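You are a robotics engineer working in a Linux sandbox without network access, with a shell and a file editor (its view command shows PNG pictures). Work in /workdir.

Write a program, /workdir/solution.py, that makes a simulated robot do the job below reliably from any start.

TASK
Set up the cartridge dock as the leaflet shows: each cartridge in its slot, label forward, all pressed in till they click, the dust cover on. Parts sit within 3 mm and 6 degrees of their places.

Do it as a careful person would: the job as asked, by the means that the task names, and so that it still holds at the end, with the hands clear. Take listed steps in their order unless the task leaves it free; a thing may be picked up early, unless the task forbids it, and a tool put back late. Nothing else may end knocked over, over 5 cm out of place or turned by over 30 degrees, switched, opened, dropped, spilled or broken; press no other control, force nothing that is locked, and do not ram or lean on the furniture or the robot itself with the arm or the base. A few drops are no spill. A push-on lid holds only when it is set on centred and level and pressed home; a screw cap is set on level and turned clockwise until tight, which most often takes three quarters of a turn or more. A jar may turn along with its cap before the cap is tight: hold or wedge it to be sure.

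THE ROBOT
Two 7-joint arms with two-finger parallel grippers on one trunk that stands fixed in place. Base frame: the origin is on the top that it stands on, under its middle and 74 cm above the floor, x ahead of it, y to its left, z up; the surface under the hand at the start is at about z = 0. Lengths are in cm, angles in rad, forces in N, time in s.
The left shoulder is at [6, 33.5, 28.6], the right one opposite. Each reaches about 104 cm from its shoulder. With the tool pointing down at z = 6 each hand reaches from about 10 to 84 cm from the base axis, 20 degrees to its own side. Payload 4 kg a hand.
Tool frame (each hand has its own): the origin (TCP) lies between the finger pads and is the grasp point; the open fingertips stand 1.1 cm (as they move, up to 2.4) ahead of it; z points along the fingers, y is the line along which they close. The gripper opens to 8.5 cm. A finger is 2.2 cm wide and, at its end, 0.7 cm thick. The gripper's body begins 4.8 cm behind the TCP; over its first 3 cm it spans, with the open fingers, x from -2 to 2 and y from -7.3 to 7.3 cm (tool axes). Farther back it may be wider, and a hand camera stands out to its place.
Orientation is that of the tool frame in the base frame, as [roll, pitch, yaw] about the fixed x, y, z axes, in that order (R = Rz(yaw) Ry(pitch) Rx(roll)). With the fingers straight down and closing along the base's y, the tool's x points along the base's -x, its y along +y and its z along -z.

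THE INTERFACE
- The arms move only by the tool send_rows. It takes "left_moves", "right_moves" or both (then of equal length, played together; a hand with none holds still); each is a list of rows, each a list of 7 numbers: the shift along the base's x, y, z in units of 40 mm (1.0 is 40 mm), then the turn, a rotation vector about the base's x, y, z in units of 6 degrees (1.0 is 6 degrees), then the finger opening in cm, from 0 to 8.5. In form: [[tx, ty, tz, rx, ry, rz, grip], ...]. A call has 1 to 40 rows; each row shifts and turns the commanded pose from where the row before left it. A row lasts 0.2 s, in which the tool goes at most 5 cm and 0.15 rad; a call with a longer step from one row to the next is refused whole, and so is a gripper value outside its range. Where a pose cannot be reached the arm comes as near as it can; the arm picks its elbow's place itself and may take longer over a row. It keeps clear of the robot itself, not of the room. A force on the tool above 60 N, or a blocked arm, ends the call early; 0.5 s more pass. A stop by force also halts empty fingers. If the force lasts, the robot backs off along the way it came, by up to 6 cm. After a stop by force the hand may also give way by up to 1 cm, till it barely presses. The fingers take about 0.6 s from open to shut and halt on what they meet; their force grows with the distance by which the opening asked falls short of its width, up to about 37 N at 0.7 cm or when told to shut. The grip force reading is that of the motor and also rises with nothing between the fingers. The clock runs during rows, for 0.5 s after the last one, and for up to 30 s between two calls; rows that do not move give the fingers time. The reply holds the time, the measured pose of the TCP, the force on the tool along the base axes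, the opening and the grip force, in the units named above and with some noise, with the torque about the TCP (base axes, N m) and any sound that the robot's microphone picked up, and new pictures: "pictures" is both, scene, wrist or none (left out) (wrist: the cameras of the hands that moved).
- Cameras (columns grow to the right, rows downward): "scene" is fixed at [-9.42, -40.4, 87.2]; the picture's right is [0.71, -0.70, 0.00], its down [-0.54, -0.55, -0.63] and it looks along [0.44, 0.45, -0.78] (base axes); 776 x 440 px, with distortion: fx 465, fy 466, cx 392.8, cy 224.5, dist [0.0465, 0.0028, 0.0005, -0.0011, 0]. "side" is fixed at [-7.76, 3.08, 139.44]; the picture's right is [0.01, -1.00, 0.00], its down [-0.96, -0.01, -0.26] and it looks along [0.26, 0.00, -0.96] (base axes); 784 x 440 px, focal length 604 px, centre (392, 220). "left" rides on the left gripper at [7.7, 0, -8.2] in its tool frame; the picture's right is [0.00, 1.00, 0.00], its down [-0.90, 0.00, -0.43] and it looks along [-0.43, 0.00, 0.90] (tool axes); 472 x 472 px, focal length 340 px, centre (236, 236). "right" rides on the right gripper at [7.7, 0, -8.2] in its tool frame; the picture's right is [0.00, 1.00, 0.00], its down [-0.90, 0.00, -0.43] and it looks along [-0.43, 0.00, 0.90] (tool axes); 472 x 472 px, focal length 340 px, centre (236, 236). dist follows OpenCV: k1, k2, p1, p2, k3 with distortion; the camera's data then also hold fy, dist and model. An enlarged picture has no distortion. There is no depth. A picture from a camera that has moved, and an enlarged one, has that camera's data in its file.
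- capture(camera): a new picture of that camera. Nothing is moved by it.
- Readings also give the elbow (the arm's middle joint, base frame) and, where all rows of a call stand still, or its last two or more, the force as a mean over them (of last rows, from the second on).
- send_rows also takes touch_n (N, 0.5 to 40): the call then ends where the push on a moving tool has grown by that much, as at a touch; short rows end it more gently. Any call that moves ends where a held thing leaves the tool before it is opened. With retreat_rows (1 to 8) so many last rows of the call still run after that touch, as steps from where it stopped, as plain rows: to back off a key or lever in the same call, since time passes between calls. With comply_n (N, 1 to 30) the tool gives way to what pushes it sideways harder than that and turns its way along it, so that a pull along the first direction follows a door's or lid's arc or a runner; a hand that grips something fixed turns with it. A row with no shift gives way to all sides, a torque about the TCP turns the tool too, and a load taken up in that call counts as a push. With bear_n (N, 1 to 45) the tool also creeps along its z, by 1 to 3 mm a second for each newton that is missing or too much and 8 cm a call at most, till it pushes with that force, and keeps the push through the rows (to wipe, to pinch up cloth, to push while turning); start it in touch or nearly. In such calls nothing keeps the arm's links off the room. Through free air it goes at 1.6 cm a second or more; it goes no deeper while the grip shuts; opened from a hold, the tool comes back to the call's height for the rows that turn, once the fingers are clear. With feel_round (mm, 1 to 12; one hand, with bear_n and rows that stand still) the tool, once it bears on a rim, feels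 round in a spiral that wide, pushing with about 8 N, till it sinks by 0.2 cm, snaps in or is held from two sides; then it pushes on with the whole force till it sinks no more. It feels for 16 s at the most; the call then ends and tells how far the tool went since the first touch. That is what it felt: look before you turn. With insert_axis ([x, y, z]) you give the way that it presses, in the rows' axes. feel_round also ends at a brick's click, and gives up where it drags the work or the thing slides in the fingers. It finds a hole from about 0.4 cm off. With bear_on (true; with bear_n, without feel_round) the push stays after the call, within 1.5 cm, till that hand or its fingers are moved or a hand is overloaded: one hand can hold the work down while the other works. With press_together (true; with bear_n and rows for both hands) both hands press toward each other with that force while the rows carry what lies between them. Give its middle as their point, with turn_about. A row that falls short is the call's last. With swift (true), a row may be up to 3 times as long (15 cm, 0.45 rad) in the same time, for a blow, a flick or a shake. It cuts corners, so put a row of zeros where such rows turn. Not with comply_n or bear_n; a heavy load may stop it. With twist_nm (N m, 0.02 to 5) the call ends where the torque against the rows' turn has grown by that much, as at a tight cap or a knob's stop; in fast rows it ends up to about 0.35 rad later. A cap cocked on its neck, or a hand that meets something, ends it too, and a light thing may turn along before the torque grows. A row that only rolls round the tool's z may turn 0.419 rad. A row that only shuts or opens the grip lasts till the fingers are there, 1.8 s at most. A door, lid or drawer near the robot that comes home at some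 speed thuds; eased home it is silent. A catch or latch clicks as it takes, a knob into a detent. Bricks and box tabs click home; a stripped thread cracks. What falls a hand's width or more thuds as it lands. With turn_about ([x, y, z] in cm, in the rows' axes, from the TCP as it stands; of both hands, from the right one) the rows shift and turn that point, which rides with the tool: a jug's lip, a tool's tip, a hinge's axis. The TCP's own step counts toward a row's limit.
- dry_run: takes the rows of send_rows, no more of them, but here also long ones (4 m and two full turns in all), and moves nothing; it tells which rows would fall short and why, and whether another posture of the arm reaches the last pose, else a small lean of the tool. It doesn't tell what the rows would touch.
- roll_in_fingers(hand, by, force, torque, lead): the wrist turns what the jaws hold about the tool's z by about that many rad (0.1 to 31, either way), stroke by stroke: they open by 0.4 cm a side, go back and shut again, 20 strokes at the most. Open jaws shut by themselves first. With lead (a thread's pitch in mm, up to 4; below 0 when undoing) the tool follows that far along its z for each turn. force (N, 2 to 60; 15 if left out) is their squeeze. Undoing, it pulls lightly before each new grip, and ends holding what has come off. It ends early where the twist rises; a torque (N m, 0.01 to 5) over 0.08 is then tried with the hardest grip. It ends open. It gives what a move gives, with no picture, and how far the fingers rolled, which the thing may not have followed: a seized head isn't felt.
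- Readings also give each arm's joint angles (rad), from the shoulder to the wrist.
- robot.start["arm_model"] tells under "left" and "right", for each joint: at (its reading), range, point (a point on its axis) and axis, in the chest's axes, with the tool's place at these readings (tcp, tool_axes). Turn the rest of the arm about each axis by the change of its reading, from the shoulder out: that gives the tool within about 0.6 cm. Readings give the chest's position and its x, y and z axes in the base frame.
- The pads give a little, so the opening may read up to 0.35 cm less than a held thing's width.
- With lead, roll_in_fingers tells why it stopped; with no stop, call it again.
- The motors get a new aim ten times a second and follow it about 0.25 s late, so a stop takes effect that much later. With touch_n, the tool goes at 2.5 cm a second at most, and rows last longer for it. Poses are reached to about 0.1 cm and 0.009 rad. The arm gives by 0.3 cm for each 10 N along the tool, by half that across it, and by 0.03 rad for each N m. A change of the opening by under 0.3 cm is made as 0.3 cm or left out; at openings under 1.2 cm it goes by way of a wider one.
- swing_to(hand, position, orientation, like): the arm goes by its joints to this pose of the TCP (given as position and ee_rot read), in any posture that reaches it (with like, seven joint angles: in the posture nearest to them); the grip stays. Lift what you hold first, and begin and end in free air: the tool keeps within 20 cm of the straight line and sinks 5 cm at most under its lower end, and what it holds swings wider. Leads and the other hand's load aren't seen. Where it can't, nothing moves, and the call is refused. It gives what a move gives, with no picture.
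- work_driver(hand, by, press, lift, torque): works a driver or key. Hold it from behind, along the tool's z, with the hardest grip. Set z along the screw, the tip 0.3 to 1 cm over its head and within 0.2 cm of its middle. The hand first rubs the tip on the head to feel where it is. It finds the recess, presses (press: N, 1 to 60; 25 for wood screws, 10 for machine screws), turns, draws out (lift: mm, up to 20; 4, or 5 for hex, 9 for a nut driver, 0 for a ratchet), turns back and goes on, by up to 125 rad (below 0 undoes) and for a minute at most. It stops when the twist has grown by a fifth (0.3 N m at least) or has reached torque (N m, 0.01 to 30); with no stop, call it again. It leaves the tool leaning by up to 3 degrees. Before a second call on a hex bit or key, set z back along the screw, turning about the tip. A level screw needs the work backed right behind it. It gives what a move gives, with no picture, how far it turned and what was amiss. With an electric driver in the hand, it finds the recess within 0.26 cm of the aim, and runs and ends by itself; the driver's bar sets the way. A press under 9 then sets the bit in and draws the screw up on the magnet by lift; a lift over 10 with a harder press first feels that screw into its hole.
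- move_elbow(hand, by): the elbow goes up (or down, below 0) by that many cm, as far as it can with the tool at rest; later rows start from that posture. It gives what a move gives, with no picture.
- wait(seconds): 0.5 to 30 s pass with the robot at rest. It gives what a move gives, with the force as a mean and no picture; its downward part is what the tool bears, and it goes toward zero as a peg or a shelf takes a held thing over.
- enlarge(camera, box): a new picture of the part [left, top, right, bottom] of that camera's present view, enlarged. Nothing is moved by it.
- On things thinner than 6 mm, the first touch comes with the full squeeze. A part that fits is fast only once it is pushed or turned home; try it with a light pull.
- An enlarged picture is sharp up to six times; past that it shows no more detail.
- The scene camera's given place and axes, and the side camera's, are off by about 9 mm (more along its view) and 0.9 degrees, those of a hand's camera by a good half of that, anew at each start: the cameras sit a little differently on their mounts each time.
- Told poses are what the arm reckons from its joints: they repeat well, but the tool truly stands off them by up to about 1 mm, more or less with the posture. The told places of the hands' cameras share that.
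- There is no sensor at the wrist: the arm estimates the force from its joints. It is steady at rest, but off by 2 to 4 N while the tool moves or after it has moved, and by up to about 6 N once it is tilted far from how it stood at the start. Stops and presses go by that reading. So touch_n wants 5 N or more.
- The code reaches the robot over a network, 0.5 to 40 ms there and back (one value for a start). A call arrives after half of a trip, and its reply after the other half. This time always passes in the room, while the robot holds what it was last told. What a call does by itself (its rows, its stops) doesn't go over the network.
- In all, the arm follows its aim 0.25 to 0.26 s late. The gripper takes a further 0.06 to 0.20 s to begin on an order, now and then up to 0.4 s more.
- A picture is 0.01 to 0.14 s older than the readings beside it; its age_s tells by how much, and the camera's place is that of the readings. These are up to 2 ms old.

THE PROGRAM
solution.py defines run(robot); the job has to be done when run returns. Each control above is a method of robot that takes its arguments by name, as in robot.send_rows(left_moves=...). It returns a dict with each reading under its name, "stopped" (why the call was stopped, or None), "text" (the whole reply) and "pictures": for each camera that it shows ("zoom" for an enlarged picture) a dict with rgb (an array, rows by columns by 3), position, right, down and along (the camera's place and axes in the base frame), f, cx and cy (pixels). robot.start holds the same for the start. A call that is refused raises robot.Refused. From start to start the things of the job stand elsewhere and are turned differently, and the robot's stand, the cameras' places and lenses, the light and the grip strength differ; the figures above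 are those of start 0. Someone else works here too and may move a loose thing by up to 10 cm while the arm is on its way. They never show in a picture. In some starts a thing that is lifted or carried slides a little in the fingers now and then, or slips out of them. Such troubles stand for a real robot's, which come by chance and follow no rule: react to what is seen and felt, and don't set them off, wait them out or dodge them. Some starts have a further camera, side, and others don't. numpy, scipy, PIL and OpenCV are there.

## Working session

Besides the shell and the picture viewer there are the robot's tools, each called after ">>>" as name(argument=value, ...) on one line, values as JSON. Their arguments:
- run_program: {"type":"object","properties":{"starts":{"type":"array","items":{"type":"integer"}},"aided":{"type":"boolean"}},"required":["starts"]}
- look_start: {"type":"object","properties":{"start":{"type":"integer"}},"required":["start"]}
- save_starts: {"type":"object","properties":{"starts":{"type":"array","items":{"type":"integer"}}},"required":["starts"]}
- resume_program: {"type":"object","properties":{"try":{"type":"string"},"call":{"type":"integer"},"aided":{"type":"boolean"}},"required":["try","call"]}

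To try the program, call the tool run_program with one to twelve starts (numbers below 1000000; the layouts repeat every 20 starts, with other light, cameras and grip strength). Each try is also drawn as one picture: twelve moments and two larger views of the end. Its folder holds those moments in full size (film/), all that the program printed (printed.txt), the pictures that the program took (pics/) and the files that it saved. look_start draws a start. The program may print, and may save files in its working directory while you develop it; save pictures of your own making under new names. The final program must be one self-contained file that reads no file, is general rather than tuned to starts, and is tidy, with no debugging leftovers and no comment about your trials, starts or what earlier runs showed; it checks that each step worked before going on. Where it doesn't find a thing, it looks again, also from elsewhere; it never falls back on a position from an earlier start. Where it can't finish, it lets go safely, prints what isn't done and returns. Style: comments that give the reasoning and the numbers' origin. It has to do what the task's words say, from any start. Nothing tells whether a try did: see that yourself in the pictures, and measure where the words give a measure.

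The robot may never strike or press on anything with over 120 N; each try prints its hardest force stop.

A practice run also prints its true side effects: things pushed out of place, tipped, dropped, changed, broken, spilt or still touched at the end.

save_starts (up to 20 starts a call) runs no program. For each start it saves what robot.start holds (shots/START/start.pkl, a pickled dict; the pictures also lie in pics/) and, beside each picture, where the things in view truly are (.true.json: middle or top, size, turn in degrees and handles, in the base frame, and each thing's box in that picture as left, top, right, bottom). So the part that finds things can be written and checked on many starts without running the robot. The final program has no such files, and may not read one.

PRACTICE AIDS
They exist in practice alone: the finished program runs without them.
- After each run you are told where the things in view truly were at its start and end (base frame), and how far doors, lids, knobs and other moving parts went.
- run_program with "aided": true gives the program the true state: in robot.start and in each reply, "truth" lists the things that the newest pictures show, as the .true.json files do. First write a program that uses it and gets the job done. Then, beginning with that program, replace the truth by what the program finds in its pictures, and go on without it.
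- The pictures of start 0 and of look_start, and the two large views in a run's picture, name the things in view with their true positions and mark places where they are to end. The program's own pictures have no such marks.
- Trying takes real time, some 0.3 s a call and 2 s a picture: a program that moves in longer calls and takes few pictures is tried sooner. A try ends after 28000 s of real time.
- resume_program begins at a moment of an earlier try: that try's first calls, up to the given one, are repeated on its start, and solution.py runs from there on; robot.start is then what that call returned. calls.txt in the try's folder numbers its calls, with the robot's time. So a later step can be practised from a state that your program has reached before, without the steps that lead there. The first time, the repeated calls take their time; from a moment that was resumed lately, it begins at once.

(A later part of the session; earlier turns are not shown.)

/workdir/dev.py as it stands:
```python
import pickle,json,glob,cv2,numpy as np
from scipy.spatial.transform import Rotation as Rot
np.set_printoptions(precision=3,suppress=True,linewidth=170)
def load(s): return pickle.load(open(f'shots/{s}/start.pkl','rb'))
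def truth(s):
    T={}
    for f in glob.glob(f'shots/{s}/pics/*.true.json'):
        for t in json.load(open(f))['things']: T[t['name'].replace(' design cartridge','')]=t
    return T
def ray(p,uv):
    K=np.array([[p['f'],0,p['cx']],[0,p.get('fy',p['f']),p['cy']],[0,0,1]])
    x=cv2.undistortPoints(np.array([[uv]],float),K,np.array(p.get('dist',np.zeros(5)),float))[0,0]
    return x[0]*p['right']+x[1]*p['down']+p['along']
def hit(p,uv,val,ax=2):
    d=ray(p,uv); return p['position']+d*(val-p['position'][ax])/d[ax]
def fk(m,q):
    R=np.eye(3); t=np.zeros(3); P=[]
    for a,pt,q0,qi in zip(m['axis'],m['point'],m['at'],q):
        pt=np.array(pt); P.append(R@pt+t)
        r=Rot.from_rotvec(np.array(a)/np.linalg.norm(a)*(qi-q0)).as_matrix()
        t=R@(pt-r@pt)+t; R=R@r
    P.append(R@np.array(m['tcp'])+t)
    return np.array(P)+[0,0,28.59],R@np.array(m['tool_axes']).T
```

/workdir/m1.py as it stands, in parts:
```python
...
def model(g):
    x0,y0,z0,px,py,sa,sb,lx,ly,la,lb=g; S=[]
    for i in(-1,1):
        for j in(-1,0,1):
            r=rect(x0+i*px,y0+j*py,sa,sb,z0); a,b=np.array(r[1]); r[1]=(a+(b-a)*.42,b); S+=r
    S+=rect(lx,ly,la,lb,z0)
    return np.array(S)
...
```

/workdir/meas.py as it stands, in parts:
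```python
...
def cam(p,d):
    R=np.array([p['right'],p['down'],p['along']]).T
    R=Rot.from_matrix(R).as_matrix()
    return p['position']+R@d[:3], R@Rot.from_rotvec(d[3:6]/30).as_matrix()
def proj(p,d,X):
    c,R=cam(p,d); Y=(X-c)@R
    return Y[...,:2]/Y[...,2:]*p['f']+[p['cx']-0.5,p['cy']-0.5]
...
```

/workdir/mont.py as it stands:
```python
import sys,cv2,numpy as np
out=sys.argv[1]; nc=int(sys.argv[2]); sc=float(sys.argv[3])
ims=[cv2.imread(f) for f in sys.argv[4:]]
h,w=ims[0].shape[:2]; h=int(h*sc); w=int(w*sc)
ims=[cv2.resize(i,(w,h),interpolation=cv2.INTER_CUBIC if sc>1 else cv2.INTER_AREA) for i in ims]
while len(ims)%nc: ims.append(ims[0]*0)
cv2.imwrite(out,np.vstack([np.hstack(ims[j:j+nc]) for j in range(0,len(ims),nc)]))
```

```bash
cd /workdir; cat > m2.py <<'EOF'
from meas import *
C=pickle.load(open('cal0.pkl','rb'))
def L(run,n,h=None):
    p=dict(pickle.load(open(f'runs/{run}/{n}.pkl','rb'))); p.setdefault('hand',h); p['d']=C[p['hand']]; return p
def draw(p,S,sc=2,col=(0,255,0)):
    im=cv2.resize(p['rgb'][:,:,::-1],None,fx=sc,fy=sc,interpolation=cv2.INTER_CUBIC)
    for a,b in S:
        for t in np.linspace(0,1,9):
            u=(proj(p,p['d'],np.array(a)*(1-t)+np.array(b)*t)+.5)*sc-.5
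            cv2.circle(im,tuple(int(x) for x in np.round(u*16)),16,col,-1,cv2.LINE_AA,4)
    return im
def tri(Ls):
    A=np.zeros((3,3));b=np.zeros(3)
    for p,uv in Ls:
        c,R=cam(p,p['d']); d=R@np.r_[(np.array(uv)+.5-[p['cx'],p['cy']])/p['f'],1]; d/=np.linalg.norm(d); M=np.eye(3)-np.outer(d,d); A+=M; b+=M@c
    return np.linalg.solve(A,b)
def hitz(p,uv,z):
    c,R=cam(p,p['d']); d=R@np.r_[(np.array(uv)+.5-[p['cx'],p['cy']])/p['f'],1]; return c+d*(z-c[2])/d[2]
if __name__=='__main__':
    R3='003_start0'; R2='002_start0'
    s=[L(R3,f'shaft{i}') for i in(0,1,3,5)]
    print('shaft top',tri(list(zip(s,[(106,183),(574-472,237),(1157-944,210),(1517-1416,330)]))))
    print('washer',tri(list(zip(s,[(166,205),(626-472,195),(1162-944,210),(1540-1416,243)]))))
    a=[L(R3,n) for n in 'calA_left0 calB_left0 calA_left1 calB_left1 calA_left3 calB_left3 calA_right5 calB_left5'.split()]
    print('rim near-right outer top',tri([(a[0],(235,0)),(a[2],(1147-944,11)),(a[4],(440,653-472))]))
    print('rim far-right outer top',tri([(a[0],(253,456)),(a[2],(1217-944,432)),(a[4],(36,819-472)),(a[6],(1374-944,777-472))]))
    print('rim far-right inner top',tri([(a[0],(266,443)),(a[2],(1226-944,423)),(a[4],(51,823-472)),(a[6],(1368-944,764-472))]))
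    print('rim far-left',tri([(a[1],(907-472,431)),(a[3],(1812-1416,412)),(a[5],(584-472,913-472))]))
    print('notch',hitz(a[0],(354,365),4.28),hitz(a[0],(379,365),4.28),hitz(a[0],(328,354),4.28))
    g=L(R2,'greenz','left'); 
    print('green top',[hitz(g,(x-1416,y-472),2.5) for x,y in[(1614,622),(1765,672),(1710,798),(1566,750)]])
    print('conn',[hitz(g,(x-1416,y-472),2.2) for x,y in[(1561,611),(1520,720),(1565,738)]])
    print('holder',[hitz(g,(x-1416,y-472),2.0) for x,y in[(1756,684),(1868,684),(1857,838),(1749,838),(1787,705),(1845,705),(1838,821),(1783,821)]])
    b=L(R2,'bluez','left'); 
    print('blue',[hitz(b,(x-944,y-944),1.5) for x,y in[(1192,1082),(1290,1203),(1170,1303),(1069,1181)]])
    print('conn',[hitz(b,(x-944,y-944),1.3) for x,y in[(1146,1049),(1047,1129),(1076,1167)]],[hitz(b,(x-944,y-944),1.6) for x,y in[(1118,1075),(1132,1064)]])
    c=L(R2,'coverz','left')
    print('cover',[hitz(c,(x-472,y-944),6.4) for x,y in[(508,1077),(707,962),(860,1282),(697,1347)]])
    print('handle',[hitz(c,(x-472,y-944),7.7) for x,y in[(668,1175),(693,1165),(729,1234),(706,1245)]])
EOF
python3 m2.py
```

```text
shaft top [33.128 -1.439  5.571]
washer [33.119 -1.454  4.448]
rim near-right outer top [30.788  1.43   4.796]
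rim far-right outer top [41.149  1.457  4.817]
rim far-right inner top [40.889  1.713  4.744]
rim far-left [41.243 19.341  4.667]
notch [39.088  3.779  4.28 ] [39.095  4.373  4.28 ] [38.819  3.169  4.28 ]
green top [array([26.057, 22.732,  2.5  ]), array([27.458, 26.575,  2.5  ]), array([31.196, 25.233,  2.5  ]), array([29.676, 21.372,  2.5  ])]
conn [array([25.864, 21.391,  2.2  ]), array([28.923, 20.163,  2.2  ]), array([29.472, 21.333,  2.2  ])]
holder [array([28.021, 26.415,  2.   ]), array([28.048, 29.371,  2.   ]), array([32.856, 29.476,  2.   ]), array([32.825, 26.401,  2.   ]), array([28.642, 27.265,  2.   ]), array([28.656, 28.811,  2.   ]), array([32.283, 28.892,  2.   ]), array([32.267, 27.34 ,  2.   ])]
blue [array([10.039, 19.374,  1.5  ]), array([13.214, 21.888,  1.5  ]), array([15.778, 18.735,  1.5  ]), array([12.575, 16.148,  1.5  ])]
conn [array([ 9.142, 18.184,  1.3  ]), array([11.208, 15.569,  1.3  ]), array([12.211, 16.315,  1.3  ])] [array([ 9.846, 17.459,  1.6  ]), array([ 9.565, 17.824,  1.6  ])]
cover [array([34.223, 31.633,  6.4  ]), array([29.909, 39.827,  6.4  ]), array([44.679, 47.291,  6.4  ]), array([48.781, 39.153,  6.4  ])]
handle [array([38.118, 38.119,  7.7  ]), array([37.669, 39.178,  7.7  ]), array([41.037, 40.711,  7.7  ]), array([41.601, 39.686,  7.7  ])]
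```

```bash
cd /workdir; mkdir -p src; cat > src/10_geom.py <<'EOF'
# ----------------------------------------------------------------------------- geometry
# Poses are 4 x 4 matrices, lengths are in cm, and angles are in degrees unless they are joint angles.
X, Y, Z = np.eye(3)


def unit(v):
    v = np.asarray(v, float)
    return v / (np.linalg.norm(v, axis=-1, keepdims=True) + 1e-12)


def pose(R=None, p=(0, 0, 0)):
    T = np.eye(4)
    if R is not None:
        T[:3, :3] = R
    T[:3, 3] = p
    return T


def shift(v):
    return pose(None, v)


def turn(axis, degrees):
    return pose(Rot.from_rotvec(unit(axis) * np.radians(degrees)).as_matrix())


def twist(d):
    """A small change of pose: a shift in cm, then a rotation vector in rad."""
    return pose(Rot.from_rotvec(d[3:6]).as_matrix(), d[:3])


def frame(y, z, p=(0, 0, 0)):
    """The pose at p with this z axis and with its y axis as near to y as can be."""
    z = unit(z)
    x = unit(np.cross(y, z))
    return pose(np.column_stack([x, np.cross(z, x), z]), p)


def apply(T, points):
    return np.asarray(points, float) @ T[:3, :3].T + T[:3, 3]


def angle_between(a, b):
    return float(np.degrees(np.arccos(np.clip(unit(a) @ unit(b), -1, 1))))


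def apart(A, B):
    """How far two poses differ, in cm and in degrees."""
    cosine = (np.trace(A[:3, :3].T @ B[:3, :3]) - 1) / 2
    return float(np.linalg.norm(A[:3, 3] - B[:3, 3])), float(np.degrees(np.arccos(np.clip(cosine, -1, 1))))


def corners(centre, size):
    return np.array(centre, float) + np.array(list(itertools.product((-.5, .5), repeat=3))) * size

EOF
cat > src/20_kin.py <<'EOF'

# ----------------------------------------------------------------------------- arm kinematics
class Chain:
    """One arm's kinematics, from the model that the robot tells; it works on many postures at once."""

    def __init__(self, model, chest):
        self.at = np.array(model["at"])
        self.low, self.high = np.array(model["range"]).T
        self.points = apply(chest, model["point"])
        self.axes = unit(model["axis"]) @ chest[:3, :3].T
        self.tool = chest @ pose(Rot.from_matrix(np.array(model["tool_axes"]).T).as_matrix(), model["tcp"])
        tool, joints, axes = (a[0] for a in self.forward(np.zeros((1, 7))))
        self.upright = tool[:3, :3]
        self.signs = np.sign(axes.sum(axis=1))
        self.base = joints[0] * [1, 1, 0]
        self.shoulder = self.base + Z * joints[1, 2]
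        self.upper, self.fore, self.hand = np.diff([joints[1, 2], joints[3, 2], joints[5, 2], tool[2, 3]])

    def forward(self, q):
        """The tool poses, joint places and joint axes of the postures q."""
        n = len(q)
        R, t = np.tile(np.eye(3), (n, 1, 1)), np.zeros((n, 3))
        joints, axes = np.empty((n, 7, 3)), np.empty((n, 7, 3))
        for i, (point, axis) in enumerate(zip(self.points, self.axes)):
            joints[:, i], axes[:, i] = R @ point + t, R @ axis
            K = np.cross(np.eye(3), axis)
            a = (q[:, i] - self.at[i])[:, None, None]
            R = R @ (np.eye(3) + np.sin(a) * K + (1 - np.cos(a)) * (K @ K))
            t = joints[:, i] - R @ point
        T = np.tile(np.eye(4), (n, 1, 1))
        T[:, :3, :3], T[:, :3, 3] = R, t
        return T @ self.tool, joints, axes

    def refine(self, q, goal, steps=6):
        """Moves each posture the least way to its goal pose; also tells which ones arrive."""
        q = np.array(q, float)
        for step in range(steps + 1):
            T, joints, axes = self.forward(q)
            # 30 cm of shift weigh as much as one radian, about the length of the hand.
            error = np.hstack([(goal[..., :3, 3] - T[:, :3, 3]) / 30,
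                               np.cross(T[:, :3, :3], goal[..., :3, :3], axis=-2).sum(axis=-1) / 2])
            if step < steps:
                J = np.concatenate([np.cross(axes, T[:, None, :3, 3] - joints) / 30, axes], axis=2)
                dq = (J @ np.linalg.solve(J.transpose(0, 2, 1) @ J + 1e-4 * np.eye(6), error[..., None]))[..., 0]
                q += dq / np.maximum(1, np.abs(dq).max(axis=1, keepdims=True) / 0.3)
        return q, np.linalg.norm(error, axis=1) < 0.002

    def slack(self, q):
        """How far the joints are from their stops; a nearly stretched elbow counts as a stop."""
        return np.minimum(np.minimum(q - self.low, self.high - q).min(axis=-1), q[..., 3] - 0.3)

    def solve(self, goal, swivels=(0, -20, 20, -40, 40, -60, 60, -80, 80)):
        """Postures for a tool pose: the closed form of an arm without offsets, then refined."""
        reach = goal[:3, 3] - self.hand * goal[:3, 2] - self.shoulder
        d, a, b = np.linalg.norm(reach), self.upper, self.fore
        bend = np.arccos(np.clip((d * d - a * a - b * b) / (2 * a * b), -1, 1))
        if not 0.25 < bend < self.high[3]:
            return np.zeros((0, 7))
        along = reach / d
        side = unit(np.cross(Z, along))
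        lift = np.arccos((a * a + d * d - b * b) / (2 * a * d))
        s = np.radians(swivels)[:, None]
        out = np.cos(s) * np.cross(along, side) + np.sin(s) * side
        up = np.cos(lift) * along + np.sin(lift) * out
        hinge = np.cross(out, along)
        upper = np.stack([np.cross(hinge, up), hinge, up], axis=2)
        wrist = (upper @ turn(Y, np.degrees(bend))[:3, :3]).transpose(0, 2, 1) @ goal[:3, :3] @ self.upright.T

        def zyz(R, sign):
            return np.column_stack([np.arctan2(sign * R[:, 1, 2], sign * R[:, 0, 2]),
                                    sign * np.arccos(np.clip(R[:, 2, 2], -1, 1)),
                                    np.arctan2(sign * R[:, 2, 1], -sign * R[:, 2, 0])])

        seeds = np.vstack([np.column_stack([zyz(upper, i), np.full(len(s), bend), zyz(wrist, j)])
                           for i in (1, -1) for j in (1, -1)]) * self.signs
        q, arrived = self.refine(seeds, goal)
        return q[arrived & (self.slack(q) > 0.05)]

EOF
cat > src/00_head.py <<'EOF'
import itertools

import cv2
import numpy as np
from scipy import ndimage
from scipy.optimize import least_squares, linear_sum_assignment
from scipy.spatial.transform import Rotation as Rot

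EOF
cat src/00_head.py src/10_geom.py src/20_kin.py > k.py; cat > t1.py <<'EOF'
from k import *
import dev,time
d=dev.load(0)
ch={h:Chain(d['arm_model'][h],pose(np.array(d['chest axes']).T,d['chest position'])) for h in('left','right')}
def show(h,T):
    t=time.time(); q=ch[h].solve(T); _,J,_=ch[h].forward(q); print(h,len(q),time.time()-t)
    for a,j in zip(q,J):
        if a[1]>0 and a[5]>0: print(a.round(2),j[3].round(0),j[5].round(0))
show('left',frame(X,-Z,[33,14,22]))
show('left',frame(Y,-Z,[33,14,22]))
show('right',frame(-X,[0,.9,-.43],[36,-8,26]))
print(frame(-X,[0,.9,-.43],[36,-8,26]))
show('right',frame(X,[0,.9,-.43],[36,-8,26]))
EOF
python3 t1.py
```

```text
left 31 0.0035822391510009766
[ 0.61  0.16  0.    1.99 -0.    0.99 -2.18] [12. 30. 70.] [33. 14. 53.]
[ 1.56  0.27  1.17  2.02 -0.28  1.04 -1.83] [ 7. 21. 69.] [33. 14. 53.]
[-0.27  0.34 -1.12  1.96  0.36  1.05 -2.58] [19. 37. 68.] [33. 14. 53.]
[ 1.72  0.51  1.58  2.02 -0.55  1.19 -1.48] [ 4. 12. 65.] [33. 14. 53.]
[-0.39  0.57 -1.47  1.96  0.62  1.19 -2.89] [26. 43. 64.] [33. 14. 53.]
[ 1.69  0.76  1.81  2.02 -0.75  1.4  -1.21] [ 4.  4. 59.] [33. 14. 53.]
[ 1.6   1.    2.    2.02 -0.88  1.65 -0.99] [ 6. -3. 51.] [33. 14. 53.]
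[-0.29  1.04 -1.9   1.96  0.96  1.64  2.92] [40. 45. 50.] [33. 14. 53.]
left 31 0.0033135414123535156
[ 0.61  0.16  0.    1.99 -0.    0.99  2.53] [12. 30. 70.] [33. 14. 53.]
[ 1.56  0.27  1.17  2.02 -0.28  1.04  2.89] [ 7. 21. 69.] [33. 14. 53.]
[-0.27  0.34 -1.12  1.96  0.36  1.05  2.13] [19. 37. 68.] [33. 14. 53.]
[-0.39  0.57 -1.47  1.96  0.62  1.19  1.82] [26. 43. 64.] [33. 14. 53.]
[ 1.69  0.76  1.81  2.02 -0.75  1.4  -2.78] [ 4.  4. 59.] [33. 14. 53.]
[-0.37  0.81 -1.7   1.96  0.82  1.39  1.57] [34. 45. 58.] [33. 14. 53.]
[ 1.6   1.    2.    2.02 -0.88  1.65 -2.56] [ 6. -3. 51.] [33. 14. 53.]
[-0.29  1.04 -1.9   1.96  0.96  1.64  1.35] [40. 45. 50.] [33. 14. 53.]
right 26 0.0033693313598632812
[-0.1   0.39  0.    2.29 -1.28  1.22 -0.49] [ 22. -35.  67.] [ 36. -36.  39.]
[-0.66  0.51 -0.74  2.27 -1.15  0.89 -0.63] [ 22. -46.  65.] [ 36. -36.  39.]
[ 0.47  0.47  0.76  2.31 -1.32  1.54 -0.4 ] [ 24. -25.  66.] [ 36. -36.  39.]
[-0.9   0.73 -1.16  2.26 -0.91  0.59 -0.88] [ 23. -55.  60.] [ 36. -36.  39.]
[ 0.75  0.67  1.23  2.31 -1.34  1.88 -0.33] [ 26. -16.  61.] [ 36. -36.  39.]
[-0.97  0.99 -1.44  2.26 -0.32  0.37 -1.48] [ 25. -62.  52.] [ 36. -36.  39.]
[-0.96  1.24 -1.67  2.26  0.59  0.41 -2.4 ] [ 28. -66.  43.] [ 36. -36.  39.]
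[[ 0.    -1.     0.    36.   ]
 [-0.431  0.     0.902 -8.   ]
 [-0.902 -0.    -0.431 26.   ]
 [ 0.     0.     0.     1.   ]]
right 26 0.0032377243041992188
[-0.1   0.39  0.    2.29 -1.28  1.22  2.65] [ 22. -35.  67.] [ 36. -36.  39.]
[-0.66  0.51 -0.74  2.27 -1.15  0.89  2.51] [ 22. -46.  65.] [ 36. -36.  39.]
[ 0.47  0.47  0.76  2.31 -1.32  1.54  2.74] [ 24. -25.  66.] [ 36. -36.  39.]
[-0.9   0.73 -1.17  2.26 -0.91  0.59  2.26] [ 23. -55.  60.] [ 36. -36.  39.]
[ 0.75  0.67  1.23  2.31 -1.34  1.88  2.81] [ 26. -16.  61.] [ 36. -36.  39.]
[-0.97  0.99 -1.44  2.26 -0.32  0.37  1.66] [ 25. -62.  52.] [ 36. -36.  39.]
[-0.96  1.24 -1.67  2.26  0.59  0.41  0.74] [ 28. -66.  43.] [ 36. -36.  39.]
```

```bash
cd /workdir; cat > explib.py <<'EOF'
import pickle
np.set_printoptions(precision=2,suppress=True,linewidth=170)
class G:
    def __init__(s,robot):
        s.r=robot; d=s.o=robot.start
        s.ch={h:Chain(d['arm_model'][h],pose(np.array(d['chest axes']).T,d['chest position'])) for h in('left','right')}
        s.cmd={h:s.T(h) for h in s.ch}; s.g={h:8.5 for h in s.ch}
    def T(s,h): return pose(Rot.from_euler('xyz',s.o[h+'_ee_rot']).as_matrix(),s.o[h+'_position'])
    def q(s,h): return np.array(s.o[h+'_joint angles'])
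    def swing(s,h,T,sw=0,q=None):
        if q is None:
            Q=s.ch[h].solve(T,(sw,)); Q=Q[Q[:,1]>-0.05]; q=Q[np.linalg.norm(Q-s.q(h),axis=1).argmin()]
        t=s.o['time_s']; q0=s.q(h)
        s.o=s.r.swing_to(hand=h,position=T[:3,3].tolist(),orientation=Rot.from_matrix(T[:3,:3]).as_euler('xyz').tolist(),like=q.tolist())
        s.cmd[h]=T
        print('swing',h,T[:3,3],'dt',round(s.o['time_s']-t,1),'dq',round(abs(q-q0).max(),2),'want',q,'got',s.q(h),'err',np.round(apart(T,s.T(h)),2),s.o['stopped'],s.extra())
    def extra(s):
        return [l for l in s.o['text'].split('\n') if not l.startswith(('left_','right_','chest','time_s'))]
    def go(s,h,T=None,g=None,step=3,hold=0,**k):
        T=s.cmd[h] if T is None else T; g=s.g[h] if g is None else g
        d=T[:3,3]-s.cmd[h][:3,3]; rv=np.degrees(Rot.from_matrix(T[:3,:3]@s.cmd[h][:3,:3].T).as_rotvec())
        n=max(1,int(np.ceil(max(np.linalg.norm(d)/step,np.linalg.norm(rv)/7))))
        pq,_=s.ch[h].refine(s.q(h)[None],T,10); t=s.o['time_s']
        s.o=s.r.send_rows(**{h+'_moves':[[*map(float,d/n/4),*map(float,rv/n/6),g]]*n+[[0,0,0,0,0,0,g]]*hold},**k)
        s.cmd[h]=T if not(s.o['stopped'] or k) else s.T(h); s.g[h]=g
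        print('go',h,T[:3,3],'dt',round(s.o['time_s']-t,1),'at',s.T(h)[:3,3],'drift',s.q(h)-pq[0],'elbow',s.o[h+'_elbow'],'F',s.o[h+'_contact_force'],'gap',s.o[h+'_finger_gap'],s.o[h+'_grip_force'],s.extra())
    def snap(s,h,name,box=None):
        p=dict(s.r.capture(camera=h)['pictures'][h] if box is None else s.r.enlarge(camera=h,box=box)['pictures']['zoom'])
        p.update(hand=h,T={k:s.T(k) for k in s.ch},gap={k:s.o[k+'_finger_gap'] for k in s.ch})
        cv2.imwrite(name+'.png',p['rgb'][:,:,::-1]); pickle.dump(p,open(name+'.pkl','wb'))
    def wait(s,t=0.6): s.o=s.r.wait(seconds=t)
EOF
cat k.py explib.py > solution.py; cat >> solution.py <<'EOF'
def run(robot):
    g=G(robot)
    g.swing('left',frame(Y,-Z,[33,14,22]),0)
    for i in range(2):
        g.go('left',shift([0,0,-8])@g.cmd['left'],step=1); g.go('left',shift([0,0,8])@g.cmd['left'],step=2)
    g.swing('left',frame(Y,-Z,[33,14,22]),-30)
    for i in range(2):
        g.go('left',shift([0,0,-8])@g.cmd['left'],step=1); g.go('left',shift([0,0,8])@g.cmd['left'],step=2)
    g.swing('left',frame(X,-Z,[36,14,22]),20)
    g.swing('right',frame(-X,[0,.9,-.43],[36,-4,23]),0)
    for o in (8.5,6,4.2,2.8,1.6,0):
        g.go('left',g=o,hold=3); g.snap('right',f'g{o}'); g.snap('left',f'own{o}')
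    g.go('left',g=4.2)
    g.swing('left',frame(Y,-Z,[36,14,18]),20); g.wait(); g.snap('right','side')
    g.swing('left',frame(Y,-Z,[36,24,10]),20); g.wait(); g.snap('right','side2')
    g.swing('left',frame(-X,-Z,[36,24,10]),20); g.wait(); g.snap('right','side3')
    g.swing('right',frame(Y,-Z,[36,-20,30]),0)
    g.swing('left',frame(Y,-Z,[36,14,25]),0)
    g.swing('right',frame(Y,unit([-.5,0,-.85]),[20,-30,15]),0)
    for i in range(2):
        g.go('right',g.cmd['right']@shift([0,0,8]),step=1); g.go('right',g.cmd['right']@shift([0,0,-8]),step=2)
    g.swing('right',frame(Y,-Z,[40,-30,30]),0)
    g.swing('left',frame(X,-Z,[20.1,-30.5,12]),0)
    g.go('left',frame(X,-Z,[20.1,-30.5,2.8]),g=5)
    g.go('left',g=0,hold=3); g.snap('left','knobheld'); g.go('left',frame(X,-Z,[20.1,-30.5,14]))
    g.swing('left',frame(X,[0,-.98,-.2],[36,8,24]),0)
    g.swing('right',frame(-X,[0,.9,-.43],[36,-4,24]),0)
    g.wait(); g.snap('right','under');g.snap('right','underz',[166,120,306,260])
EOF
```

```text
(no output)
```

>>> run_program(starts=[0], aided=true)

```text
start 0: the program crashed; ended at 98 s after 42 calls; force stops 0; side effects: none; picture: runs/004_start0/film.png
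truly, at the start (base frame, cm): dust cover middle [39.8, 39.5, 4.3], turned -153.0 degrees; purple design cartridge middle [23.7, 35.4, 1.7], turned 174.0 degrees; yellow design cartridge middle [34.9, -14.0, 1.7], turned -32.0 degrees; green design cartridge middle [28.4, 23.4, 1.7], turned 159.0 degrees; red design cartridge middle [25.2, -20.5, 1.7], turned 2.0 degrees; blue design cartridge middle [12.3, 18.7, 0.8], turned 128.0 degrees; orange design cartridge middle [17.3, -1.6, 1.7], turned 158.0 degrees; link stick middle [22.0, 8.0, 3.2], turned -90.0 degrees; selector knob middle [20.1, -30.5, 0.9], turned -14.0 degrees; dock leaflet middle [60.1, 8.3, 13.3], turned -90.0 degrees; cartridge dock middle [36.0, 8.0, 3.2], turned -90.0 degrees; blue project board middle [32.5, 8.0, 1.0], turned -90.0 degrees
truly, at the end (base frame, cm): dust cover middle [39.8, 39.5, 4.3], turned -153.0 degrees; purple design cartridge middle [23.7, 35.4, 1.7], turned 174.0 degrees; yellow design cartridge middle [34.9, -14.0, 1.7], turned -32.0 degrees; green design cartridge middle [28.4, 23.4, 1.7], turned 159.0 degrees; red design cartridge middle [25.2, -20.5, 1.7], turned 2.0 degrees; blue design cartridge middle [12.3, 18.7, 0.8], turned 128.0 degrees; orange design cartridge middle [17.3, -1.6, 1.7], turned 158.0 degrees; link stick middle [22.0, 8.0, 3.2], turned -90.0 degrees; selector knob middle [20.1, -30.5, 0.9], turned -14.0 degrees; cartridge dock middle [36.0, 8.0, 3.2], turned -90.0 degrees; blue project board middle [32.5, 8.0, 1.0], turned -90.0 degrees; dock leaflet middle [60.1, 8.3, 13.3], turned -90.0 degrees
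0.2 ["left joints allow a turn about the tool's z of: [6.283, -0.698]"]
go left [36. 14. 22.] dt 1.8 at [36.02 14.03 22.03] drift [-0.01 -0.   -0.    0.   -0.   -0.    0.01] elbow [19.3, 35.8, 68.39] F [-1.3, 0.3, -0.8] gap 2.83 0.0 ["left joints allow a turn about the tool's z of: [6.283, -0.698]"]
go left [36. 14. 22.] dt 1.6 at [36.02 14.03 22.02] drift [-0.01 -0.   -0.    0.   -0.   -0.    0.01] elbow [19.3, 35.8, 68.39] F [-1.3, 0.2, -0.8] gap 1.64 0.2 ["left joints allow a turn about the tool's z of: [6.283, -0.698]"]
go left [36. 14. 22.] dt 1.6 at [36.01 14.03 22.02] drift [-0.01 -0.   -0.    0.   -0.   -0.    0.01] elbow [19.3, 35.8, 68.39] F [-1.3, 0.3, -0.8] gap 0.0 27.0 ["left joints allow a turn about the tool's z of: [6.283, -0.698]"]
go left [36. 14. 22.] dt 1.6 at [36.02 14.03 22.02] drift [-0.01 -0.   -0.    0.   -0.   -0.    0.01] elbow [19.3, 35.8, 68.39] F [-1.1, 0.2, -0.8] gap 4.16 0.1 ["left joints allow a turn about the tool's z of: [6.283, -0.698]"]
swing left [36. 14. 18.] dt 10.4 dq 3.05 want [-0.11  0.41 -0.89  1.97 -2.74 -0.94 -0.98] got [-0.1   0.41 -0.88  1.97 -2.75 -0.94 -0.97] err [0.01 0.24] None []
swing left [36. 24. 10.] dt 1.6 dq 0.3 want [-0.29  0.49 -0.77  2.21 -2.57 -0.64 -0.89] got [-0.28  0.48 -0.75  2.21 -2.58 -0.64 -0.89] err [0.02 0.33] None []
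swing left [36. 24. 10.] dt 5.2 dq 1.57 want [-0.29  0.49 -0.77  2.21 -2.57 -0.64 -2.46] got [-0.27  0.48 -0.73  2.21 -2.59 -0.64 -2.43] err [0.02 0.19] None []
swing right [ 36. -20.  30.] dt 8.4 dq 2.38 want [ 0.41  0.07  0.    1.82 -0.    1.26  2.74] got [ 0.36  0.07 -0.05  1.81  0.01  1.26  2.73] err [0.06 0.13] None []
swing left [36. 14. 25.] dt 15.1 dq 5.01 want [ 0.56  0.18  0.    1.86 -0.    1.11  2.58] got [ 0.48  0.18 -0.1   1.86  0.02  1.1   2.57] err [0.01 0.31] None []
Traceback (most recent call last):
  File "solution.py", line 191, in run
    g.swing('right',frame(Y,unit([-.5,0,-.85]),[20,-30,15]),0)
    ~~~~~~~^^^^^^^^^^^^^^^^^^^^^^^^^^^^^^^^^^^^^^^^^^^^^^^^^^^
  File "solution.py", line 153, in swing
    Q=s.ch[h].solve(T,(sw,)); Q=Q[Q[:,1]>-0.05]; q=Q[np.linalg.norm(Q-s.q(h),axis=1).argmin()]
                                                     ~~~~~~~~~~~~~~~~~~~~~~~~~~~~~~~~~~~~~~^^
ValueError: attempt to get argmin of an empty sequence
```

```bash
cd /workdir; D=runs/004_start0; head -16 $D/printed.txt | cut -c1-230; python3 mont.py tmp/b.png 4 1 $D/{g8.5,g6,g4.2,g2.8,g1.6,g0,side,side2,side3,own4.2,own2.8,own1.6}.png
```

```text
swing left [33. 14. 22.] dt 2.2 dq 0.61 want [ 0.61  0.16  0.    1.99 -0.    0.99  2.53] got [ 0.58  0.16 -0.04  1.99  0.01  0.99  2.52] err [0.03 0.35] None []
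go left [33. 14. 14.] dt 2.1 at [32.98 13.94 14.  ] drift [-0.01  0.   -0.02 -0.    0.01  0.01 -0.02] elbow [16.9, 26.59, 68.71] F [-1.1, 0.0, -1.2] gap 8.53 0.1 ["left joints allow a turn about the tool's z of: [1.92, -6.283]"]
go left [33. 14. 22.] dt 1.4 at [32.96 14.02 22.04] drift [-0.01 -0.   -0.01  0.   -0.    0.    0.  ] elbow [12.0, 30.01, 70.09] F [-1.0, 0.9, -2.2] gap 8.53 0.0 ["left joints allow a turn about the tool's z of: [0.524, -5.76]"]
go left [33. 14. 14.] dt 2.1 at [32.94 14.05 13.94] drift [ 0.03 -0.    0.04  0.   -0.02  0.    0.03] elbow [16.83, 26.6, 68.7] F [-0.2, 1.4, -2.0] gap 8.53 0.1 ["left joints allow a turn about the tool's z of: [1.92, -6.283]"]
go left [33. 14. 22.] dt 1.3 at [33.01 14.04 22.06] drift [-0.02 -0.   -0.02 -0.   -0.    0.    0.  ] elbow [11.9, 29.9, 70.08] F [-1.9, 2.9, -1.9] gap 8.53 0.1 ["left joints allow a turn about the tool's z of: [0.524, -5.76]"]
swing left [33. 14. 22.] dt 9.6 dq 2.71 want [ 1.68  0.38  1.42  2.02  2.71 -1.1  -0.08] got [ 1.68  0.37  1.4   2.02  2.73 -1.1  -0.1 ] err [0.02 0.17] None []
go left [33. 14. 14.] dt 2.1 at [33.01 14.06 14.  ] drift [ 0.  0.  0. -0.  0. -0.  0.] elbow [9.01, 12.39, 65.12] F [-1.3, 1.9, -0.2] gap 8.53 0.0 ["left joints allow a turn about the tool's z of: [3.491, -3.84]"]
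go left [33. 14. 22.] dt 1.4 at [33.02 14.01 22.03] drift [ 0.01  0.01  0.02  0.   -0.01 -0.01  0.01] elbow [5.42, 17.31, 67.61] F [-1.5, 2.5, -2.1] gap 8.53 0.0 ["left joints allow a turn about the tool's z of: [3.491, -3.84]"]
go left [33. 14. 14.] dt 2.1 at [33.03 14.06 13.97] drift [ 0.  0.  0. -0. -0. -0.  0.] elbow [9.09, 12.4, 65.08] F [-1.8, 0.4, -0.4] gap 8.53 0.1 ["left joints allow a turn about the tool's z of: [3.491, -3.84]"]
go left [33. 14. 22.] dt 1.3 at [33.01 13.99 22.02] drift [ 0.01  0.01  0.02  0.   -0.01 -0.01  0.01] elbow [5.4, 17.41, 67.71] F [-0.6, 0.8, -0.1] gap 8.53 0.0 ["left joints allow a turn about the tool's z of: [3.491, -3.84]"]
swing left [36. 14. 22.] dt 8.7 dq 2.41 want [-0.2   0.37 -0.99  1.9   0.35  1.06 -2.51] got [-0.15  0.34 -0.91  1.9   0.3   1.05 -2.46] err [0.06 0.23] None []
swing right [36. -4. 23.] dt 8.2 dq 2.61 want [ 0.03  0.48  0.    2.32  1.7  -1.14  2.76] got [ 0.01  0.48 -0.04  2.32  1.7  -1.12  2.75] err [0.03 0.2 ] None []
go left [36. 14. 22.] dt 1.3 at [36.02 14.03 22.03] drift [-0.01 -0.   -0.    0.   -0.   -0.    0.01] elbow [19.3, 35.8, 68.39] F [-1.2, 0.3, -0.8] gap 8.53 0.1 ["left joints allow a turn about the tool's z of: [6.283, -0.698]"]
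go left [36. 14. 22.] dt 1.8 at [36.02 14.03 22.03] drift [-0.01 -0.   -0.    0.   -0.   -0.    0.01] elbow [19.3, 35.8, 68.39] F [-1.1, 0.3, -0.8] gap 6.05 0.1 ["left joints allow a turn about the tool's z of: [6.283, -0.698]"]
go left [36. 14. 22.] dt 1.6 at [36.02 14.03 22.03] drift [-0.01 -0.   -0.    0.   -0.   -0.    0.01] elbow [19.3, 35.8, 68.39] F [-1.1, 0.2, -0.8] gap 4.24 0.2 ["left joints allow a turn about the tool's z of: [6.283, -0.698]"]
go left [36. 14. 22.] dt 1.8 at [36.02 14.03 22.03] drift [-0.01 -0.   -0.    0.   -0.   -0.    0.01] elbow [19.3, 35.8, 68.39] F [-1.3, 0.3, -0.8] gap 2.83 0.0 ["left joints allow a turn about the tool's z of: [6.283, -0.698]"]
```

View /workdir/tmp/b.png

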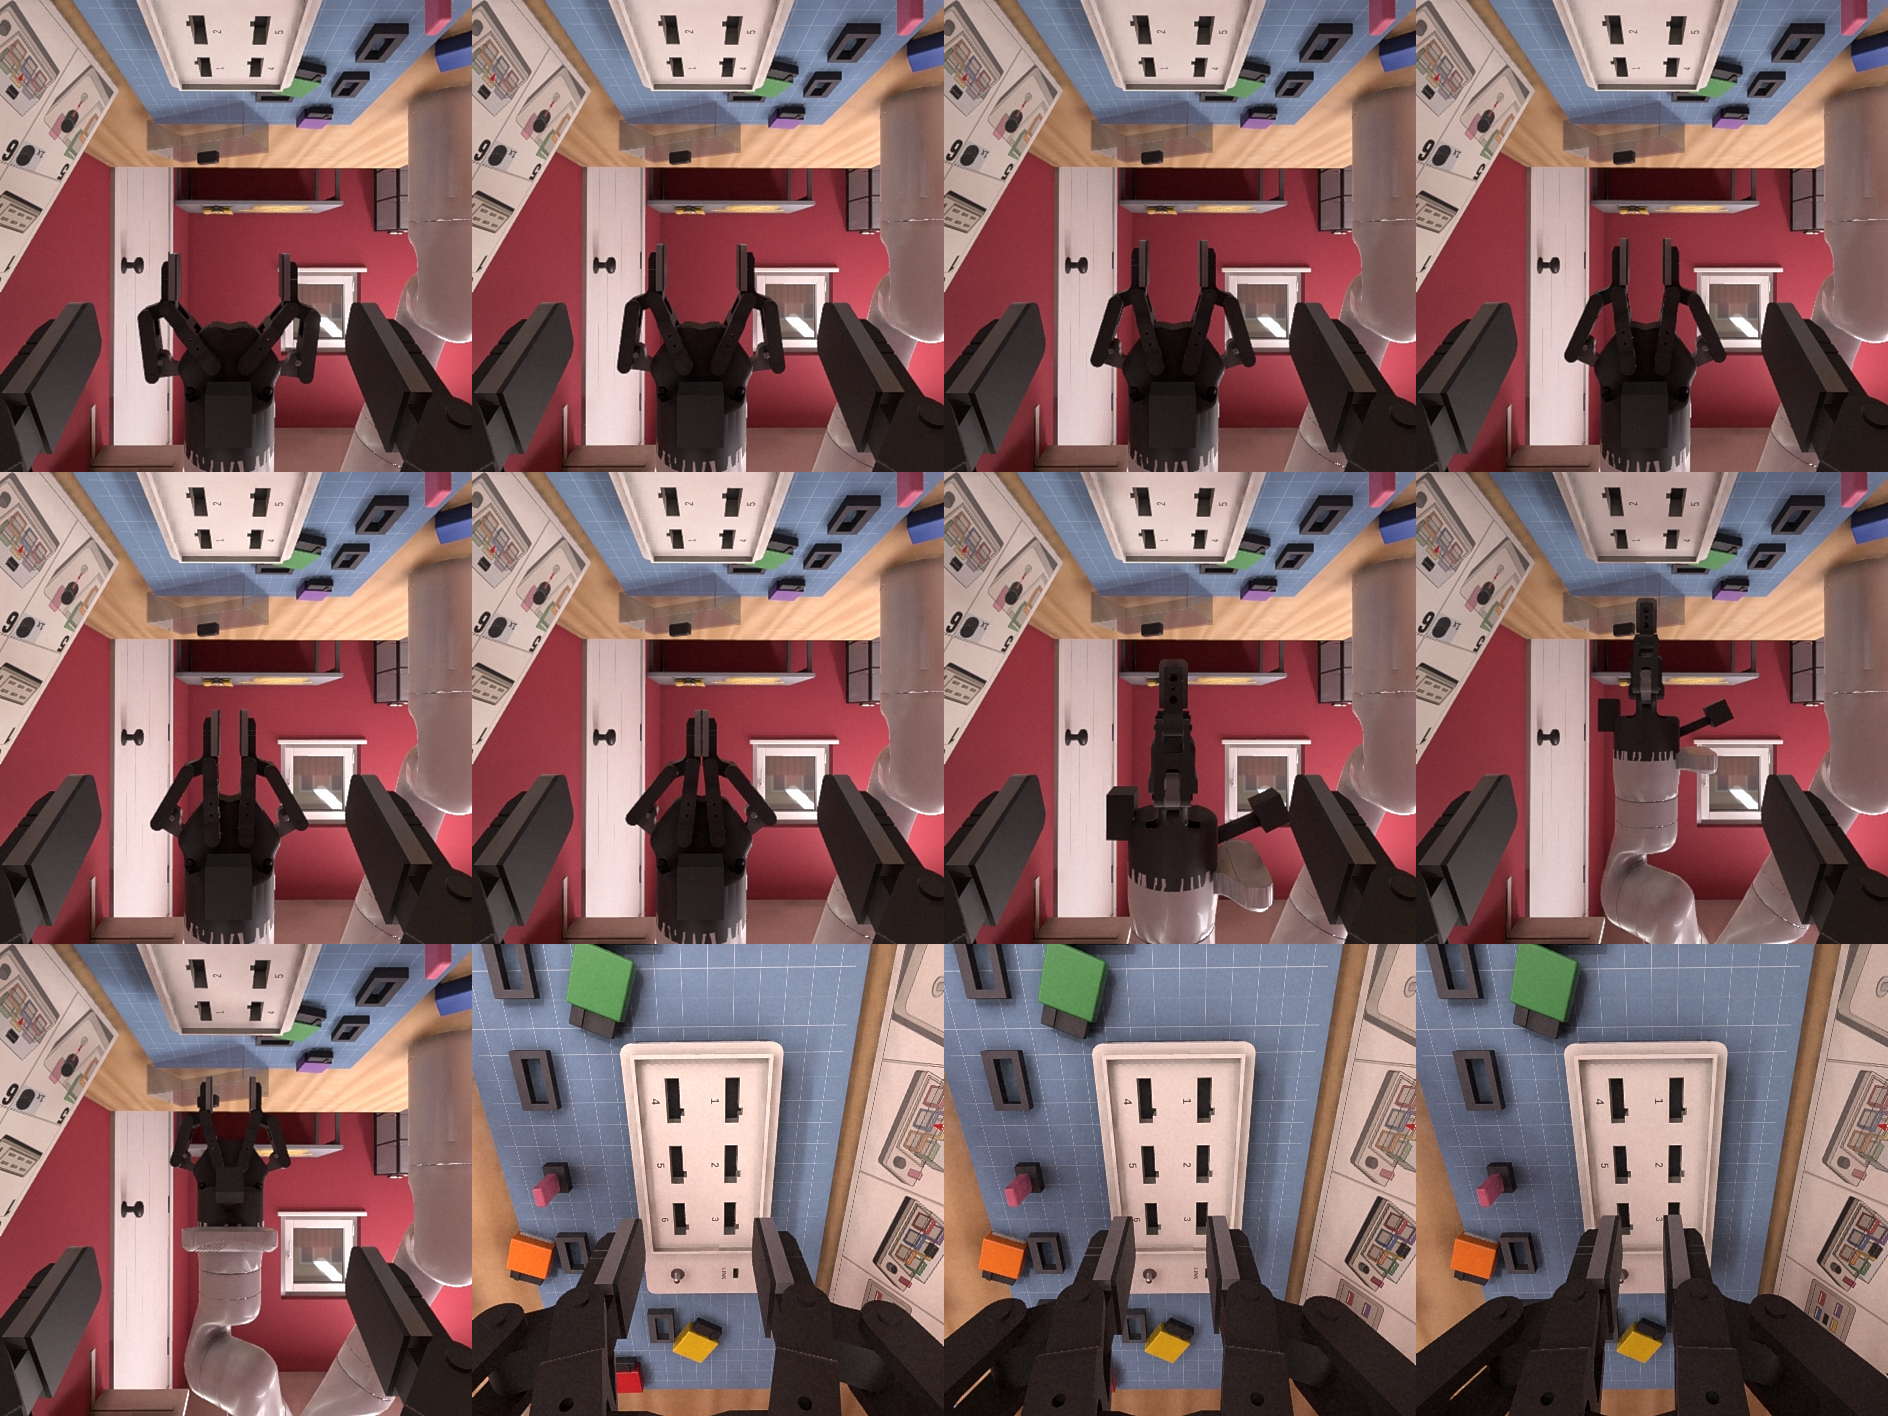

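```bash
cd /workdir; cat > m3.py <<'EOF'
from m2 import *
def rectify(p,T,ax,rng,sc=26,off=(0,0,0)):
    (a0,a1),(z0,z1)=rng
    a,z=np.meshgrid(np.arange(a0,a1,1/sc),np.arange(z0,z1,1/sc))
    P=np.zeros(a.shape+(3,))+off; P[...,ax]=a; P[...,2]=z
    u=proj(p,p['d'],P@T[:3,:3].T+T[:3,3]).astype('f4')
    im=cv2.remap(p['rgb'][:,:,::-1],u[...,0],u[...,1],cv2.INTER_CUBIC); im=((im/255)**.6*255).astype('u1')
    for i in range(a0,a1):
        for j in range(z0,z1):
            cv2.circle(im,(int((i-a0)*sc),int((j-z0)*sc)),2 if i%5==0 or j%5==0 else 1,(0,255,0) if i and j else (0,255,255),-1)
    return im
R='004_start0'
o=[]
for n in['g8.5','g6','g4.2','g2.8','g1.6','g0']:
    p=L(R,n); o.append(rectify(p,p['T']['left'],1,((-9,9),(-13,4)),34))
cv2.imwrite('tmp/a.png',np.vstack([np.hstack(o[:3]),np.hstack(o[3:])]))
o=[]
for n,ax in[('side',0),('side2',0),('side3',1)]:
    p=L(R,n); o.append(rectify(p,p['T']['left'],ax,((-11,12),(-38,4)),26))
cv2.imwrite('tmp/b.png',np.hstack(o))
EOF
python3 m3.py
```

```text
(no output)
```

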